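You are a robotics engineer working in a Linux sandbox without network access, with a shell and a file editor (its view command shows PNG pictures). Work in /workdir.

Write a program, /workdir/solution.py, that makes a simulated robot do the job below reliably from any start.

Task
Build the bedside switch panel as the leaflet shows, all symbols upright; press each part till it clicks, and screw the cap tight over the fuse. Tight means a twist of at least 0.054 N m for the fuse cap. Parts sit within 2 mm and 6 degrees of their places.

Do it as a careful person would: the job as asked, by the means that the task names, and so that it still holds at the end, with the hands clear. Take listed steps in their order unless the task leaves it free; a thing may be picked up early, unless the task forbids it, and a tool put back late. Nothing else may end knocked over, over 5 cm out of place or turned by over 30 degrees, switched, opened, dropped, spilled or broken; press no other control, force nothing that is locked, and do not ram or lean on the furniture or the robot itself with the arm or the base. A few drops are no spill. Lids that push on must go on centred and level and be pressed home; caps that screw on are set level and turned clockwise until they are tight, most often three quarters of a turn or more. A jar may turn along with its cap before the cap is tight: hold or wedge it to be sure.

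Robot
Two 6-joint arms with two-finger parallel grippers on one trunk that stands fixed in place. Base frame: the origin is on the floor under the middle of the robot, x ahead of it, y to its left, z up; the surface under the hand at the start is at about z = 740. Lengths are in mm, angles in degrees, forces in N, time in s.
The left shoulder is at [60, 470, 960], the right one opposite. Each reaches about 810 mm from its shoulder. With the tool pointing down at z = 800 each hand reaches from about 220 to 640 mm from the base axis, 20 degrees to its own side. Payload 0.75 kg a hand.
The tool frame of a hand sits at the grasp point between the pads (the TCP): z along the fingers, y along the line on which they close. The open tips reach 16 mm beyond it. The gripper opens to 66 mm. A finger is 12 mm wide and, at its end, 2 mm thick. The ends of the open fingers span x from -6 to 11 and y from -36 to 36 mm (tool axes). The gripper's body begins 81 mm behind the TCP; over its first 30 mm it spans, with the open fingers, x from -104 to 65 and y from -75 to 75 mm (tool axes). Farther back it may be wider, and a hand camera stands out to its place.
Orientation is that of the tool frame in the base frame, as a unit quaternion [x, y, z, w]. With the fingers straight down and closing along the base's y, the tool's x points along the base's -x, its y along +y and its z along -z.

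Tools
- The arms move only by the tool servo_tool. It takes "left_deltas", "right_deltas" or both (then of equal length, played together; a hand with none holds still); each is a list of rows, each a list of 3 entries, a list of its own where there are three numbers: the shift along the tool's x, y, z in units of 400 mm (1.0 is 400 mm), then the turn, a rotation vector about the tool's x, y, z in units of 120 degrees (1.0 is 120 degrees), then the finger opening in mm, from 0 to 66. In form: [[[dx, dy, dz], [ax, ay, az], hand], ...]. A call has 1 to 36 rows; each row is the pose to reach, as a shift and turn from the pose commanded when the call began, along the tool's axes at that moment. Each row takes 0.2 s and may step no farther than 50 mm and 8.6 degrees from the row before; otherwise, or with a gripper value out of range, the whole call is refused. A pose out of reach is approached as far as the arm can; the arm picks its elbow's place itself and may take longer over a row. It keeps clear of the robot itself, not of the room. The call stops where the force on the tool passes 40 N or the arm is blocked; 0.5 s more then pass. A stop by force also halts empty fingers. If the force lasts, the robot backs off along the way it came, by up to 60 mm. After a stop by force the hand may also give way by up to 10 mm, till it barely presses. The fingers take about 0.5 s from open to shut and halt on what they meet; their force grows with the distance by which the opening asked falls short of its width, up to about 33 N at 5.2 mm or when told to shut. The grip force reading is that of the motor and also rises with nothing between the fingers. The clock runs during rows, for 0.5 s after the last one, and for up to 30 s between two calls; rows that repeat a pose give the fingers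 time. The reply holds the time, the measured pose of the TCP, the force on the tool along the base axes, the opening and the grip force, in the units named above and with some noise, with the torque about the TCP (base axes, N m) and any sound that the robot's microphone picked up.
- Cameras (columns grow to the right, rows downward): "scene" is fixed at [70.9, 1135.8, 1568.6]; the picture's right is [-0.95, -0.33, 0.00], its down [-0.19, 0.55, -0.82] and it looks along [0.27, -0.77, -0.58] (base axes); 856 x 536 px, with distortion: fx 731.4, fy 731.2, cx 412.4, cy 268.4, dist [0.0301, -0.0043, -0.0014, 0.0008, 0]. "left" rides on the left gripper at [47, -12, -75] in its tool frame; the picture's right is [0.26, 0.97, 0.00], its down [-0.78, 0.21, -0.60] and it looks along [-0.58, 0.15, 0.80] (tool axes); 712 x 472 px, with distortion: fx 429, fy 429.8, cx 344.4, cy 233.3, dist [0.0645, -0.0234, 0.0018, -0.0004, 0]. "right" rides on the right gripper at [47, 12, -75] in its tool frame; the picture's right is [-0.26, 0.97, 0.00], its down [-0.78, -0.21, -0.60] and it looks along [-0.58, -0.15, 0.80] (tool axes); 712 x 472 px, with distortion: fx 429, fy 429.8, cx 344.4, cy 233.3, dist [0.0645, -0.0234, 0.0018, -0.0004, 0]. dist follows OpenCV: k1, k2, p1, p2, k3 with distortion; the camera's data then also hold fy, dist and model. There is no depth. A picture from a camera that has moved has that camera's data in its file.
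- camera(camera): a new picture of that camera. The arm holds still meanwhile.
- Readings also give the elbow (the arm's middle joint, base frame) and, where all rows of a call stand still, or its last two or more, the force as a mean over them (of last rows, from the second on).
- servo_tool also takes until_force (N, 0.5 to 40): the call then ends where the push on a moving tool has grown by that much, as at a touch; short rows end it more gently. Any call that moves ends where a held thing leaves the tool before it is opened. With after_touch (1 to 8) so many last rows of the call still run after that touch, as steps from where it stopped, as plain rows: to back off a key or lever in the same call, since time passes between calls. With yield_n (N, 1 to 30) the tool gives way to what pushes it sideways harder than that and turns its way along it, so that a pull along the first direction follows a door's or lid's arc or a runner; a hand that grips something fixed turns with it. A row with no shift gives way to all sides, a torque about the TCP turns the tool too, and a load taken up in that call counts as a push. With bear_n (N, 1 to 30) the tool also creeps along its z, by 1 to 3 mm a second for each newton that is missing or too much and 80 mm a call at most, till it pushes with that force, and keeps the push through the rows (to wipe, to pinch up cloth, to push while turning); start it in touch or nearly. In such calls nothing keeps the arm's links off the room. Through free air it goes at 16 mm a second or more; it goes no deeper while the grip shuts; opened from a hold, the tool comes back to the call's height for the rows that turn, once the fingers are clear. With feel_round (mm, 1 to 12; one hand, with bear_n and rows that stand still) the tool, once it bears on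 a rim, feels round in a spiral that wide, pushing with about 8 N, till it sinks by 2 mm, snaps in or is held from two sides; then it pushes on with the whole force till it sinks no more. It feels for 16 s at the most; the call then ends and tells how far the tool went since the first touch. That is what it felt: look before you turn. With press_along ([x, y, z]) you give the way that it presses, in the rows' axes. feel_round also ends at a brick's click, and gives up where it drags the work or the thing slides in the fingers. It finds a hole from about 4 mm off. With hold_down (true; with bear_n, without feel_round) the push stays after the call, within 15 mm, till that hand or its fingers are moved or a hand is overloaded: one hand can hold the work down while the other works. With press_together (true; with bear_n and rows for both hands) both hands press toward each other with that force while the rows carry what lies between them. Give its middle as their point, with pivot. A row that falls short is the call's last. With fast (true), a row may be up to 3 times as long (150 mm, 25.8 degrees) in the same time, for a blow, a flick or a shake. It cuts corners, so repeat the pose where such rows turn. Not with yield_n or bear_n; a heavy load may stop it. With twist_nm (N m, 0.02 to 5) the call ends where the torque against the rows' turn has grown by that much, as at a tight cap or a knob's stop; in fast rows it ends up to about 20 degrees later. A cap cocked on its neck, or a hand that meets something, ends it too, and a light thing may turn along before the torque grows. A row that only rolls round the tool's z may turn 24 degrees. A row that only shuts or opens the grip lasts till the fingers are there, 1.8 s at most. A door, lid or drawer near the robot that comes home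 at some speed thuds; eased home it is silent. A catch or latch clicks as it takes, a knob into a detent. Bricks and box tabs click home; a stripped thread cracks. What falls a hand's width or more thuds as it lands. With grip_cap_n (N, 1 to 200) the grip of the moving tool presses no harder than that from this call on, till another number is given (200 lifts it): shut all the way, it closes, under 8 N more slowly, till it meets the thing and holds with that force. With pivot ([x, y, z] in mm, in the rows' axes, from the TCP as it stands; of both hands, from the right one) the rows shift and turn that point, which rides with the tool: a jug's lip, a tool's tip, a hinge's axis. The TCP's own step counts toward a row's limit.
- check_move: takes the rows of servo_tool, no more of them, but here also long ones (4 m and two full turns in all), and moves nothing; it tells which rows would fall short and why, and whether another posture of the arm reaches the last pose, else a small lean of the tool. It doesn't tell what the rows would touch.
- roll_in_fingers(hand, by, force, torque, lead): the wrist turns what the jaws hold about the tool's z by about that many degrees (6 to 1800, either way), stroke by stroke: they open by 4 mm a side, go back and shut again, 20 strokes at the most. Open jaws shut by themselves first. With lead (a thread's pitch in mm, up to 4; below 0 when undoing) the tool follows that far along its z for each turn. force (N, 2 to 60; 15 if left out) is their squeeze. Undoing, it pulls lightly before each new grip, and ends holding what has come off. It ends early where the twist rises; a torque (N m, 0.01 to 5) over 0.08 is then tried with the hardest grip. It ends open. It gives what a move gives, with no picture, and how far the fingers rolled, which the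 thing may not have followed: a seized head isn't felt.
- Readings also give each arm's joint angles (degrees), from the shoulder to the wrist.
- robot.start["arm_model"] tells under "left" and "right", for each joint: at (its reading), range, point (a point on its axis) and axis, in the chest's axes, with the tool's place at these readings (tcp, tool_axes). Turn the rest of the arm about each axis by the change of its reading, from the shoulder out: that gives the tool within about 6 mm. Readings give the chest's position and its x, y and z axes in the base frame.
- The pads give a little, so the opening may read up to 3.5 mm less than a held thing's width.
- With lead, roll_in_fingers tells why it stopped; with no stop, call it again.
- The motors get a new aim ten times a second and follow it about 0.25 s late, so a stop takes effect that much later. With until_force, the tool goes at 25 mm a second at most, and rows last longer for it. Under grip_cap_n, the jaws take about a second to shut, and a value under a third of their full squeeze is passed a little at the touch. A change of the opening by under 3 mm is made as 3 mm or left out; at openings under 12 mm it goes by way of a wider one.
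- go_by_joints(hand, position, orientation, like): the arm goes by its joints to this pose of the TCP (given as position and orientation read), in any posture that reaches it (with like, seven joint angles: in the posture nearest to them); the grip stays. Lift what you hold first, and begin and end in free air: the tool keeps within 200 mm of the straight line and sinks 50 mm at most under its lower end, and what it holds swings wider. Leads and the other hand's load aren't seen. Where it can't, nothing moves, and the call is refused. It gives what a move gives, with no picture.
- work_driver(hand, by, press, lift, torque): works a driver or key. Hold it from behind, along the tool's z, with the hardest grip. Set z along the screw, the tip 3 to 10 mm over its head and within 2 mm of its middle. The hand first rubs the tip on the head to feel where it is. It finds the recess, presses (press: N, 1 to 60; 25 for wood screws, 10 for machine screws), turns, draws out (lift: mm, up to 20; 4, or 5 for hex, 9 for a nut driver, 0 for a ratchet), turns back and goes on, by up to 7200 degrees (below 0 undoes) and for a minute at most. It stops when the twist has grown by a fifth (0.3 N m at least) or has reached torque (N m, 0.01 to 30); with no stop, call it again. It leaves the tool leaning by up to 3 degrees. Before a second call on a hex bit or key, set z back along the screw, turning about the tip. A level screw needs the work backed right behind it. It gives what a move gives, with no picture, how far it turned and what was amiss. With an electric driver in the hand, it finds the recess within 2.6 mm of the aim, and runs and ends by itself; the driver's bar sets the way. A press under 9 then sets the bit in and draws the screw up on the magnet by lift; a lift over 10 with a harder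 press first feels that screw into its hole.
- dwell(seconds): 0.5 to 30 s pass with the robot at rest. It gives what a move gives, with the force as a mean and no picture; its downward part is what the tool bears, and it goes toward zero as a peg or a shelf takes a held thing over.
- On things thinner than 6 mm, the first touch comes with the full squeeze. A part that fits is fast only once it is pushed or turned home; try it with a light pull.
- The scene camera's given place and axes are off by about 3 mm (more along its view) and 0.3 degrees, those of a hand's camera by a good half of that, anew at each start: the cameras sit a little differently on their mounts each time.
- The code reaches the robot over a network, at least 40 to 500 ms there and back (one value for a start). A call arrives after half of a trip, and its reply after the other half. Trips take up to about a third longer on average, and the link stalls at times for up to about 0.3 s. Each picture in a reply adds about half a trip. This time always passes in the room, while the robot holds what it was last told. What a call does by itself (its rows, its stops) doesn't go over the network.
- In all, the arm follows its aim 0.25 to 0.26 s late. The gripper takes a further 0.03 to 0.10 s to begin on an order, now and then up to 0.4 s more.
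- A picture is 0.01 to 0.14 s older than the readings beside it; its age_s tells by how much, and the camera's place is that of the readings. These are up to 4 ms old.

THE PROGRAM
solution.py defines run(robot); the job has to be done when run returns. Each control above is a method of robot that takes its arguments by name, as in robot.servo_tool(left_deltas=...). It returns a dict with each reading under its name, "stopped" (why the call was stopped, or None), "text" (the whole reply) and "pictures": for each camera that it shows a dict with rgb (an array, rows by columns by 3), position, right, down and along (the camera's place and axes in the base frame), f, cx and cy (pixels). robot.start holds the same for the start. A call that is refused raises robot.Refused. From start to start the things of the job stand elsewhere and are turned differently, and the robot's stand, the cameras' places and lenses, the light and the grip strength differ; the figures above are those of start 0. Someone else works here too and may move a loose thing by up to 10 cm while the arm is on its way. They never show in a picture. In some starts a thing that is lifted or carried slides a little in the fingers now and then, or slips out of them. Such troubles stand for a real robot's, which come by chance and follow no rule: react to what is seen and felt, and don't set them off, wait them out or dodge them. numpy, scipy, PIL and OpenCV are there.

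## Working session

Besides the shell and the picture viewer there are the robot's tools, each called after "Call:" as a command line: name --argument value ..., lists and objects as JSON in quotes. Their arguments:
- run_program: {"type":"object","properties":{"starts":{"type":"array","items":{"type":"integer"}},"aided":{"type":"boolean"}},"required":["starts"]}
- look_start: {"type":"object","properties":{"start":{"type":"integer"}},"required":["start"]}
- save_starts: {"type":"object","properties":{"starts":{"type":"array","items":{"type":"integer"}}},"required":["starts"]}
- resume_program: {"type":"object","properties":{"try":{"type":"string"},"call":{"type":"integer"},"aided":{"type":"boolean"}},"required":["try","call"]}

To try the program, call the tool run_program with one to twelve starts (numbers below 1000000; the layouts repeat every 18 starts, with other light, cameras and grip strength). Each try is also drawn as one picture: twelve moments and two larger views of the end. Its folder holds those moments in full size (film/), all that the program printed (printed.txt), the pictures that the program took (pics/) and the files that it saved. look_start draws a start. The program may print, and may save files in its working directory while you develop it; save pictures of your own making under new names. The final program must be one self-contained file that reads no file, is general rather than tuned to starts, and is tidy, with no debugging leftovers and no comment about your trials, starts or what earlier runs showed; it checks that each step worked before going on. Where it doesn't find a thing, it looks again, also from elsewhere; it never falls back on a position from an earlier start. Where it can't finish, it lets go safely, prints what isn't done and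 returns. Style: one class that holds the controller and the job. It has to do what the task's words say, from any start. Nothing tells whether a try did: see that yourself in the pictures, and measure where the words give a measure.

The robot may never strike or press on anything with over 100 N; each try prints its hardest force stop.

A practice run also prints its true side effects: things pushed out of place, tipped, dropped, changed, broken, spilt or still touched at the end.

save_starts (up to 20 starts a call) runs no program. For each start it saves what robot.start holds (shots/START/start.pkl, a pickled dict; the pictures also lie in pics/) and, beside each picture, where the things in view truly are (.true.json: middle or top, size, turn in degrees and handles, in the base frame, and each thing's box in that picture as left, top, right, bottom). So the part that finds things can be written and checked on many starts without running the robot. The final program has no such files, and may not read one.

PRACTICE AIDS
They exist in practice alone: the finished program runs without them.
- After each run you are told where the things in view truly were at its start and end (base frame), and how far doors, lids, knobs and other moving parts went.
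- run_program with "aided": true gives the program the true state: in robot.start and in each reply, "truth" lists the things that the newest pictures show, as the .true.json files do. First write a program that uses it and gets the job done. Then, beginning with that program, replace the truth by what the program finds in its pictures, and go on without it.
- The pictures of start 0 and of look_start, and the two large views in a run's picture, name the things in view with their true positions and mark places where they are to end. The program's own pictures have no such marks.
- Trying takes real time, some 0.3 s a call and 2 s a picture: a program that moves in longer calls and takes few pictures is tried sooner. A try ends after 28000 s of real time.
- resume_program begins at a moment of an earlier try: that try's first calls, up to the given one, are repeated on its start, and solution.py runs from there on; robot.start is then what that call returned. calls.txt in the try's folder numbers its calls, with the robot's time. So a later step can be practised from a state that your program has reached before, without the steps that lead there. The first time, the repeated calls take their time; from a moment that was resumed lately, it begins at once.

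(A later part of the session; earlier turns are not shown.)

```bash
                          for away in (72, 90, 110, 135) for back in (12, -5)])
        fine = np.isfinite(self.effort(hand, poses, 66, self.terrain(), 8))
        self.travel(hand, poses[fine.argmax()] if fine.any() else shift(z=55) @ tool, 66)
        return self.snap(hand)

    def take(self, thing, choose):
        """Grips a thing as a plan has it, after a last look. Gives the plan."""
        plan = choose()
        for _ in range(4):
            hand, tool = plan.hand, thing.pose @ plan.grip
            if not self.observe(thing, [self.peer(thing, hand, tool)]):
                self.relocate(thing)
                plan = choose()
                continue
            if thing.pose is None:
                self.relocate(thing)
            plan = choose()
            if plan.spot is None and thing.kind in MODULES and not thing.known:
                self.inspect(thing, hand, [(self.random.uniform(-80, 80), self.random.choice([-25, 0, 15]))])
                continue
            distance, angle = apart(tool, thing.pose @ plan.grip)
            if plan.hand == hand and distance < 25 and angle < 32:
                break
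        else:
            raise Setback('it could not be made out')
        arm, tool = self.arms[hand], thing.pose @ plan.grip
        self.settle(hand, shift(z=14) @ tool @ shift(z=-14), 1.2, 2, opening=min(plan.width + 15, 66))
        if self.settle(hand, tool, 1.0, 3, step=6) and abs(self.fingers(hand, 0) - plan.width + 1) < 3.5:
            arm.held, arm.hold, arm.grip = thing, arm.width, inv(thing.pose) @ self.tool(hand)
            arm.grip = arm.grip @ shift(y=(inv(arm.grip) @ plan.grip)[1, 3])
            return plan
        self.release(hand, plan.width + 15)
        thing.checked = False
        raise Setback('the fingers missed it')

    def release(self, hand, opening=None, lift=45):
        """Opens the fingers and lifts the hand."""
        arm = self.arms[hand]
        arm.held = None
        self.fingers(hand, min(66, arm.width + 12 if opening is None else opening))
        self.slide(hand, shift(z=lift) @ self.tool(hand), step=15)

    def check_hold(self, hand):
        """Looks how the held part sits in the fingers. Gives the picture."""
        arm, picture = self.arms[hand], self.snap(hand)
        thing, tool = arm.held, self.tool(hand)
        thing.pose = tool @ inv(arm.grip)
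        fit = self.fit(thing, [picture], HELD, reach=7)
        if fit.share < 0.6:
            slips = [shift(x=x, z=z + 12) @ turn('y', angle) @ shift(z=-12)
                     for x, z, angle in product((-4, 0, 4), (0, 4), (-24, -12, 0, 12, 24))]
            fit = max([fit] + [self.fit(thing, [picture], HELD, tool @ slip @ inv(arm.grip)) for slip in slips],
                      key=lambda fit: fit.share)
        if fit.share > 0.45 and fit.count > 20:
            thing.pose, arm.grip = fit.pose, inv(fit.pose) @ tool
        return picture

    def put(self, hand, pose):
        """Sets the held part down at a pose on the table."""
        arm = self.arms[hand]
        thing = arm.held
        self.travel(hand, shift(z=22) @ pose @ arm.grip)
        self.check_hold(hand)
        tool = pose @ arm.grip
        tool[2, 3] += max(0, 0.5 - lowest(tool, finger_points(arm.width), stamp([])))
        self.settle(hand, shift(z=6) @ tool, 1.5, 2, step=10)
        self.slide(hand, tool, step=3)
        thing.pose = shift(*(self.tool(hand) - tool)[:2, 3]) @ pose
        self.release(hand)

    def set_aside(self, thing):
        plan = self.take(thing, lambda: self.plan(thing, aside=True))
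        self.put(plan.hand, plan.spot)

    def plan_drag(self):
        """The grip on a wall of the base with which one hand can pull it to its berth."""
        ways, terrain = grips('base'), self.terrain(self.panel)
        way = np.array([between(self.panel.pose, self.berth, share) for share in (0, 0.5, 1)])
        efforts = self.grip_efforts(self.panel, ways, way, terrain).sum(1)
        side, index = np.unravel_index(efforts.argmin(), efforts.shape)
        if not np.isfinite(efforts.min()):
            raise Setback('no hand reaches the base')
        return Record(hand=list(SIDE)[side], grip=ways.poses[index], width=4, spot=self.berth)

    def bring_base(self):
        """Clears the way, and pulls the base to where both hands can work on it."""
        if self.berth is None:
            self.berth = self.choose_berth()
        while blocking := [thing for thing in self.others(self.panel) if thing.kind in MODULES + ('knob', 'cap')
                           and self.lane(self.berth)[stamp([thing]) > 0].any()]:
            self.set_aside(max(blocking, key=lambda thing: abs(centre(thing)[1])))
        hand = self.take(self.panel, self.plan_drag).hand
        self.slide(hand, self.berth @ self.arms[hand].grip, step=8)
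        self.panel.pose = self.berth
        self.release(hand)
        if not self.inspect(self.panel, hand):
            self.relocate(self.panel)
        distance, angle = apart(self.panel.pose, self.berth)
        if distance > 14 or angle > 7:
            raise Setback('it is not at its place yet')
        self.berth = None

E
cat > src/l_job.py <<'E'
    # ------------------------------------------------------------ fitting the parts

    def aim_at_seat(self, hand, seat, height):
        """Holds the part this high over its seat, by a picture of both. Gives the tool's pose for the seat."""
        arm = self.arms[hand]
        self.travel(hand, shift(z=height) @ self.panel.pose @ seat @ arm.grip)
        picture = self.check_hold(hand)
        fit = self.fit(self.panel, [picture], FLAT * [0.2, 0.2, 1, 1, 1, 0.1], others=[arm.held], reach=7)
        if fit.share > 0.5:
            self.panel.pose = fit.pose
        elif fit.count > 100:
            raise Setback('the panel has moved')
        return self.panel.pose @ seat @ arm.grip

    def press(self, hand, tool, forces):
        """Presses down toward a pose, harder and harder, till something clicks. True if it did."""
        self.heard.clear()
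        for force in forces:
            if not self.slide(hand, tool, push=force) or self.heard:
                break
        clicked = bool(self.heard)
        self.slide(hand, self.tool(hand), push=0.1)
        return clicked

    def short_of(self, hand, tool):
        """How far the fingertips are above where they would be with the tool at this pose."""
        return ((self.tool(hand) - tool) @ [0, 0, TIP, 1])[2]

    def press_on(self, hand, point):
        """Presses on a point of the panel with the fingers shut. True if something clicked."""
        bearings, leans = (grid.ravel() for grid in np.meshgrid(np.arange(0, 360, 15), (-15, 0, 15, 25)))
        poses = tool_at(apply(self.panel.pose, np.array(point))[0], bearings, leans) @ shift(x=-2.5)
        cost = self.effort(hand, poses) + abs(self.angles(hand, poses) - self.arms[hand].q).sum(-1) / 300
        tool = poses[np.nanargmin(cost)]
        self.travel(hand, shift(z=22) @ tool)
        self.fingers(hand, 0)
        self.settle(hand, shift(z=8) @ tool, 1.2, 2, step=7)
        self.slide(hand, tool, step=3)
        clicked = self.press(hand, tool, (10, 18, 25, 31, 36))
        self.slide(hand, shift(z=35) @ tool, step=15)
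        return clicked

    def insert(self, thing, hand):
        """Fits the held part."""
        arm = self.arms[hand]
        seats = self.seats(thing, np.eye(4))
        poses = self.panel.pose @ seats @ arm.grip
        seat = seats[np.nanargmin(self.effort(hand, poses) + abs(self.angles(hand, poses) - arm.q).sum(-1) / 1000)]
        hover, entry = {'frame': (22, 9), 'cover': (30, 20), 'fuse': (30, 21), 'cap': (24, 15),
                        'knob': (24, 14)}.get(thing.kind, (44, 36))
        tool = self.aim_at_seat(hand, seat, hover)
        self.settle(hand, shift(z=entry) @ tool, 0.7, 5, step=8)
        self.slide(hand, shift(z=2) @ tool, step=3)
        clicked = self.press(hand, tool, (6, 14, 21, 27, 33))
        self.release(hand, arm.width + 10)
        thing.pose = self.panel.pose @ seat
        if not clicked:
            self.press_on(hand, apply(seat, np.array([0, 0, thing.shape.corners[:, 2].max()]))[0])
        self.join(thing, seat)

    def join(self, thing, seat):
        """From now on the part is one with the panel."""
        thing.fitted = True
        added = [(colour, apply(seat, solid)) for colour, solid in thing.shape.solids]
        self.panel.shape = make_shape(*self.panel.shape.solids, *added, step=4)

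    def install(self, thing):
        """Takes a part from where it lies to its seat, changing the grip on the table as often as need be."""
        if thing.pose is None:
            self.relocate(thing)
        for other in self.others(thing) if thing.kind in PLATES else []:
            if other.shape.radius < 50 and inside(centre(other), thing, 5):
                self.set_aside(other)
        for _ in range(5):
            plan = self.take(thing, lambda: self.plan(thing))
            if plan.spot is None:
                return self.insert(thing, plan.hand)
            self.put(plan.hand, plan.spot)
        raise Setback('no grip leads to its seat')

    # ------------------------------------------------------------ the job

    def prepare(self):
        """Surveys the table, calibrates both arms on the big parts and finds the small ones."""
        big = [self.panel, self.part('frame'), self.part('cover')]
        pictures = self.survey('right') + self.survey('left')
        for thing in big:
            found = self.search(thing, pictures, (380, 700, -560, 560))
            if not found:
                raise Setback(f'the {thing.kind} is not to be seen')
            thing.pose = found[0][1]
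        self.calibrate_by(pictures, big, rough=True)
        for hand, plate in (('left', big[1]), ('right', big[2])):
            pictures += self.views(hand, centre(plate), 235, ((-75, -10), (-25, 15), (25, -30), (75, -10)))
            pictures += self.views(hand, centre(self.panel), 270, ((0, -10),))
        for _ in range(2):
            good, count = self.calibrate_by(pictures, big, rough=False)
        if len(good) < 0.75 * count or min(sum(s.picture.hand == hand for s in good) for hand in SIDE) < 6:
            raise Setback('the pictures do not agree')
        for kind in ('block', 'privacy', 'cooling', 'housekeeping', 'holder', *WIDE, 'light', 'lamp', 'charger', 'knob', 'cap'):
            for thing in self.things:
                if thing.kind == kind:
                    self.find(thing, pictures, AREA)
        self.carve(pictures)

    def attempt(self, what, step, *arguments, tries=5):
        """Does a step, starting it again after a setback. False if it never worked."""
        for _ in range(tries):
            try:
                step(*arguments)
                return True
            except Setback as setback:
                print(f'{what}: {setback}')
                self.recover()
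        return False

    def recover(self):
        """Empties the hands."""
        for hand, arm in self.arms.items():
            if arm.held:
                self.release(hand)

    def run(self):
        ready = self.attempt('survey', self.prepare, tries=3) and self.attempt('base', self.bring_base)
        for thing in self.parts:
            ready = ready and self.attempt(thing.kind, self.install, thing)
        for hand in SIDE:
            self.park(hand)
        left = [thing.kind for thing in self.parts if not thing.fitted]
        print('Not fitted: ' + ', '.join(left) if left else 'The panel is built.')


def run(robot):
    PanelBuilder(robot).run()
E
sed -i 's/^FLAT, FREE = .*/FLAT, HELD, FREE = np.array([[20, 20, 0.01, 0.01, 0.01, 20], [2, 2, 2, 5, 5, 5], [20] * 6])/' src/c_optics.py
sed -i 's/self.robot, self.heard = robot, \[\]/self.robot, self.heard, self.random = robot, [], np.random.default_rng(0)/' src/d_0init.py
cat > devwrap.py <<'E'
"development wrapper: logging, truth comparison, checkpoints"
import sys,os,pickle,time,copy,traceback
sys.path.insert(0,'/workdir')
np.set_printoptions(suppress=True,linewidth=220,formatter={'float':'{:.1f}'.format})
NAME={'switch panel base':'base','grid frame':'frame','cover plate':'cover','fuse block':'block','light switch':'light','lamp switch':'lamp','cooling switch':'cooling','privacy switch':'privacy','housekeeping switch':'housekeeping','charger module':'charger','socket module':'socket','fuse holder':'holder','fan regulator':'regulator','regulator knob':'knob','fuse cap':'cap','fuse':'fuse'}
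class Stop(Exception): pass
class Spy:
    def __init__(s,robot): s.r=robot; s.start=robot.start; s.n=0; s.truth=None; s.wait=0; s.Refused=robot.Refused
    def __getattr__(s,name):
        def call(**k):
            s.n+=1; t=time.time(); r=getattr(s.r,name)(**k); s.wait+=time.time()-t
            if name=='camera': s.truth=r.get('truth'); s.shot=r['pictures'][k['camera']]
            if r.get('stopped'): LOG('   STOPPED',r['stopped'][:150])
            for l in r['text'].split('\n'):
                if l.startswith('heard') or 'out of reach' in l: LOG('   ',l[:100])
            return r
        return call
FLOG=open('log.txt','w')
def LOG(*a): print('#%d'%SPY.n,*a,file=FLOG,flush=True)
def tp(p): return '%s y%.1f t%.1f'%(p[:3,3]-[0,0,740],heading(p) if abs(p[2,2])>.5 else np.degrees(np.arctan2(-p[1,2],-p[0,2])),np.degrees(np.arccos(np.clip(p[2,2],-1,1)))) if p is not None else None
def small(t): return Record(**{k:v for k,v in vars(t).items() if k!='shape'})
class Dev(PanelBuilder):
    def save(s,tag):
        pickle.dump({k:v for k,v in vars(s).items() if k not in('robot',)},open('ck_%d.pkl'%SPY.n,'wb')); LOG('==== checkpoint',tag,'real %.0f wait %.0f sim %.0f'%(time.time()-T0,SPY.wait,s.reply['time_s']))
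    def snap(s,hand):
        p=super().snap(hand); p.n=SPY.n; sh=SPY.shot
        os.makedirs('d',exist_ok=True); cv2.imwrite('d/%04d.png'%SPY.n,sh['rgb'][...,::-1])
        pickle.dump(dict(hand=hand,shot={k:v for k,v in sh.items() if k!='rgb'},arms=copy.deepcopy({h:Record(**{k:(v if k!='held' else v and s.things.index(v)) for k,v in vars(a).items()}) for h,a in s.arms.items()}),things=[small(t) for t in s.things],truth=SPY.truth),open('d/%04d.pkl'%SPY.n,'wb'))
        return p
    def tr(s,t):
        if not SPY.truth or t.pose is None: return ''
        l=[x for x in SPY.truth if x['name'] in NAME]
        if not l: return ''
        x=min(l,key=lambda x:norm(x['centre']-centre(t))+10*(NAME[x['name']]!=t.kind)); return '| true %s d=%s y%d t%d z%s'%(NAME[x['name']],centre(t)-x['centre'],x['yaw'],x['tilt'],x['foot_top_z'][0])
    def fit(s,*a,**k):
        s.lastfit=f=super().fit(*a,**k); return f
    def calibrate_by(s,pictures,things,rough):
        r=super().calibrate_by(pictures,things,rough); LOG('calibrate',len(r[0]),'of',r[1],[tp(t.pose) for t in things]); return r
    def find(s,t,pictures,region,odd=False):
        r=super().find(t,pictures,region,odd); LOG('  find',t.kind,r,tp(t.pose)); return r
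    def observe(s,t,pictures):
        b=t.pose; r=super().observe(t,pictures); LOG('  observe',t.kind,r,'%.2f/%d'%(s.lastfit.share,s.lastfit.count),tp(t.pose),'known' if t.known else '','moved %.1f %.1f'%apart(b,t.pose) if t.pose is not None else '',s.tr(t)); return r
    def plan(s,t,aside=False):
        t0=time.time(); p=super().plan(t,aside); LOG('  plan',t.kind,p.hand,'lean %.0f'%np.degrees(np.arccos(np.clip(-(t.pose@p.grip)[2,2],-1,1))),'q',s.angles(p.hand,t.pose@p.grip).round(),'->',tp(p.spot),'%.1fs'%(time.time()-t0)); return p
    def choose_berth(s):
        b=super().choose_berth(); LOG('berth',tp(b)); return b
    def check_hold(s,hand):
        a=s.arms[hand]; g=a.grip; p=super().check_hold(hand); LOG('  hold',a.held.kind,'w',a.width,'%.2f/%d'%(s.lastfit.share,s.lastfit.count),to_vector(inv(g)@a.grip),s.tr(a.held)); return p
    def aim_at_seat(s,hand,seat,height):
        b=s.panel.pose; r=super().aim_at_seat(hand,seat,height); LOG('  aim','%.2f/%d'%(s.lastfit.share,s.lastfit.count),'panel moved',to_vector(inv(b)@s.panel.pose),s.tr(s.panel)); return r
    def slide(s,hand,pose,*a,**k):
        r=super().slide(hand,pose,*a,**k); arm=s.arms[hand]
        if k.get('push') or k.get('step',25)<=6: LOG('    slide push',k.get('push',0),'miss',((s.tool(hand)-pose)@[0,0,TIP,1])[:3],'F',arm.force,'w',arm.width)
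        return r
    def attempt(s,what,step,*a,**k):
        s.save(what)
        if what==STOP_AT: raise Stop()
        return super().attempt(what,step,*a,**k)
    def recover(s):
        LOG('!! SETBACK',traceback.format_exc().split('\n')[-2]); s.setbacks=getattr(s,'setbacks',0)+1
        if s.setbacks>MAX_SETBACKS: raise Stop()
        super().recover()
def run(robot):
    global SPY,T0
    SPY=Spy(robot); T0=time.time()
    if RESUME:
        J=Dev.__new__(Dev); vars(J).update(pickle.load(open('/workdir/runs/'+RESUME,'rb'))); J.robot=SPY; SPY.n=int(RESUME.split('_')[-1][:-4])
    else: J=Dev(SPY)
    try:
        if SCRIPT: SCRIPT(J)
        else: J.run()
    except Stop: print('stopped')
    except Exception: LOG(traceback.format_exc()); print(traceback.format_exc()[-600:])
    finally: J.save('end')
E
cat > mk.py <<'E'
"mk.py final | mk.py dev [stop=..] [resume=..] [script=file] [max=n]"
import sys,glob
src=''.join(open(f).read() for f in sorted(glob.glob('/workdir/src/*.py')))
if sys.argv[1]=='dev':
    o=dict(a.split('=') for a in sys.argv[2:])
    src+='\n'+open('/workdir/devwrap.py').read()+'\nSTOP_AT=%r; RESUME=%r; MAX_SETBACKS=%s; SCRIPT=None\n'%(o.get('stop'),o.get('resume'),o.get('max',6))+(open(o['script']).read() if 'script' in o else '')
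compile(src,'solution.py','exec'); open('/workdir/solution.py','w').write(src); print(len(src.split('\n')),'lines')
E
python3 - <<'E'
s=open('/workdir/src/l_job.py').read()
s=s.replace('''        ready = self.attempt('survey', self.prepare, tries=3) and self.attempt('base', self.bring_base)
        for thing in self.parts:
            ready = ready and self.attempt(thing.kind, self.install, thing)
''','''        ready = self.surveyed or self.attempt('survey', self.prepare, tries=3)
        ready = ready and (self.moored or self.attempt('base', self.bring_base))
        for thing in self.parts:
            ready = ready and (thing.fitted or self.attempt(thing.kind, self.install, thing))
''').replace("        self.carve(pictures)\n","        self.carve(pictures)\n        self.surveyed = True\n")
open('/workdir/src/l_job.py','w').write(s)
s=open('/workdir/src/k_handle.py').read()
s=s.replace("        self.berth = None\n","        self.berth, self.moored = None, True\n"); open('/workdir/src/k_handle.py','w').write(s)
s=open('/workdir/src/d_0init.py').read()
s=s.replace("        self.berth = None ","        self.surveyed = self.moored = False\n        self.berth = None "); open('/workdir/src/d_0init.py','w').write(s)
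E
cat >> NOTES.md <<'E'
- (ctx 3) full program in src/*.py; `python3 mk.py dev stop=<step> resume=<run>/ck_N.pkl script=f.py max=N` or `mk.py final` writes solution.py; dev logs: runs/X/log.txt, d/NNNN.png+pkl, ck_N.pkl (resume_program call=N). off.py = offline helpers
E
python3 mk.py dev stop=base && python3 -c "import solution"
```

```text
1436 lines
```

Call:
run_program --starts '[10]' --aided true

```text
start 10: the program ran to its end; ended at 91 s after 59 calls; force stops 0; side effects: none; picture: runs/012_start10/film.png
truly, at the start (base frame, mm): switch panel base middle [526.0, 156.0, 766.0], turned -92.0 degrees; fuse middle [352.0, -134.0, 756.0], turned -86.0 degrees; grid frame middle [496.0, 383.0, 745.0], turned -88.0 degrees; light switch middle [380.0, 134.0, 751.0], turned 153.0 degrees; light switch middle [370.0, -22.0, 757.0], turned -76.0 degrees; lamp switch middle [332.0, 425.0, 751.0], turned 168.0 degrees; cooling switch middle [351.0, 211.0, 751.0], turned 138.0 degrees; fan regulator middle [359.0, 42.0, 761.0], turned 173.0 degrees; socket module middle [507.0, 531.0, 755.0], turned -2.0 degrees; charger module middle [339.0, -216.0, 751.0], turned -159.0 degrees; privacy switch middle [290.0, 509.0, 751.0], turned 48.0 degrees; housekeeping switch middle [286.0, 72.0, 751.0], turned 96.0 degrees; fuse holder middle [278.0, -53.0, 751.0], turned 166.0 degrees; fuse cap middle [369.0, -71.0, 749.0], turned 9.0 degrees; cover plate middle [515.0, -134.0, 745.0], turned -82.0 degrees; regulator knob middle [608.0, -135.0, 751.0], turned 82.0 degrees
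truly, at the end (base frame, mm): switch panel base middle [526.0, 156.0, 766.0], turned -92.0 degrees; fuse middle [352.0, -134.0, 756.0], turned -86.0 degrees; grid frame middle [496.0, 383.0, 745.0], turned -88.0 degrees; light switch middle [380.0, 134.0, 751.0], turned 153.0 degrees; light switch middle [370.0, -22.0, 757.0], turned -76.0 degrees; lamp switch middle [332.0, 425.0, 751.0], turned 168.0 degrees; cooling switch middle [351.0, 211.0, 751.0], turned 138.0 degrees; fan regulator middle [359.0, 42.0, 761.0], turned 173.0 degrees; socket module middle [507.0, 531.0, 755.0], turned -2.0 degrees; charger module middle [339.0, -216.0, 751.0], turned -159.0 degrees; privacy switch middle [290.0, 509.0, 751.0], turned 48.0 degrees; housekeeping switch middle [286.0, 72.0, 751.0], turned 96.0 degrees; fuse holder middle [278.0, -53.0, 751.0], turned 166.0 degrees; fuse cap middle [369.0, -71.0, 749.0], turned 9.0 degrees; cover plate middle [515.0, -134.0, 745.0], turned -82.0 degrees; regulator knob middle [608.0, -135.0, 751.0], turned 82.0 degrees
stopped
```

```bash
cd /workdir && ls && ls runs && cat runs/012_start10/log.txt | cut -c1-260
```

```text
C004.pkl
C005.pkl
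__pycache__
an1.py
an10.py
an2.py
an3.py
an3b.py
an4.py
an5.py
an6.py
an7.py
an8.py
an9.py
cal10.pkl
dev.py
devwrap.py
exp.py
exp2.py
fit0.py
kin.py
log.txt
mk.py
mont.py
mount.pkl
off.py
pics
q.pkl
runs
shots
snd.py
solution.py
src
start0
t.py
truth.py
v
vis0.py
002_start1
003_start1
004_start10
005_start10
006_start10
007_start10
008_start10
009_start10
009_start4
010_start10
011_start0
011_start1
011_start2
011_start3
011_start4
011_start5
011_start6
011_start7
011_start8
012_start10
#0 ==== checkpoint survey real 0 wait 0 sim 0
#38 calibrate 13 of 15 ['[524.0 159.5 0.0] y-91.5 t0.0', '[491.5 386.7 0.0] y-88.1 t0.0', '[515.6 -131.4 0.0] y99.0 t0.0']
#59 calibrate 29 of 30 ['[524.6 162.4 0.0] y-91.2 t0.0', '[491.4 389.1 0.0] y-87.8 t0.0', '[517.1 -129.0 0.0] y99.3 t0.0']
#59 calibrate 29 of 29 ['[524.5 162.3 0.0] y-91.2 t0.0', '[491.3 388.9 0.0] y-87.8 t0.0', '[517.2 -129.1 0.0] y99.3 t0.0']
#59   find block True [314.8 -135.0 0.0] y95.0 t0.0
#59   find privacy True [296.0 526.3 9.5] y48.7 t86.0
#59   find cooling True [335.9 226.7 9.5] y138.9 t86.0
#59   find housekeeping True [282.3 91.7 9.5] y96.8 t86.0
#59   find holder True [261.1 -46.9 9.5] y167.3 t86.0
#59   find socket True [358.1 44.7 -0.0] y-96.8 t0.0
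#59   find regulator True [500.7 536.5 -0.0] y178.2 t0.0
#59   find light True [363.1 146.0 9.5] y154.0 t86.0
#59   find light True [674.7 -506.8 0.0] y1.4 t0.0
#59   find lamp True [310.0 433.3 9.5] y168.0 t86.0
#59   find charger True [327.1 -219.2 9.5] y-158.3 t86.0
#59   find knob True [615.4 -128.8 12.2] y4.3 t90.0
#59   find cap True [370.1 -67.9 0.0] y6.4 t0.0
#59 ==== checkpoint base real 93 wait 53 sim 90
#59 ==== checkpoint end real 93 wait 53 sim 90
```

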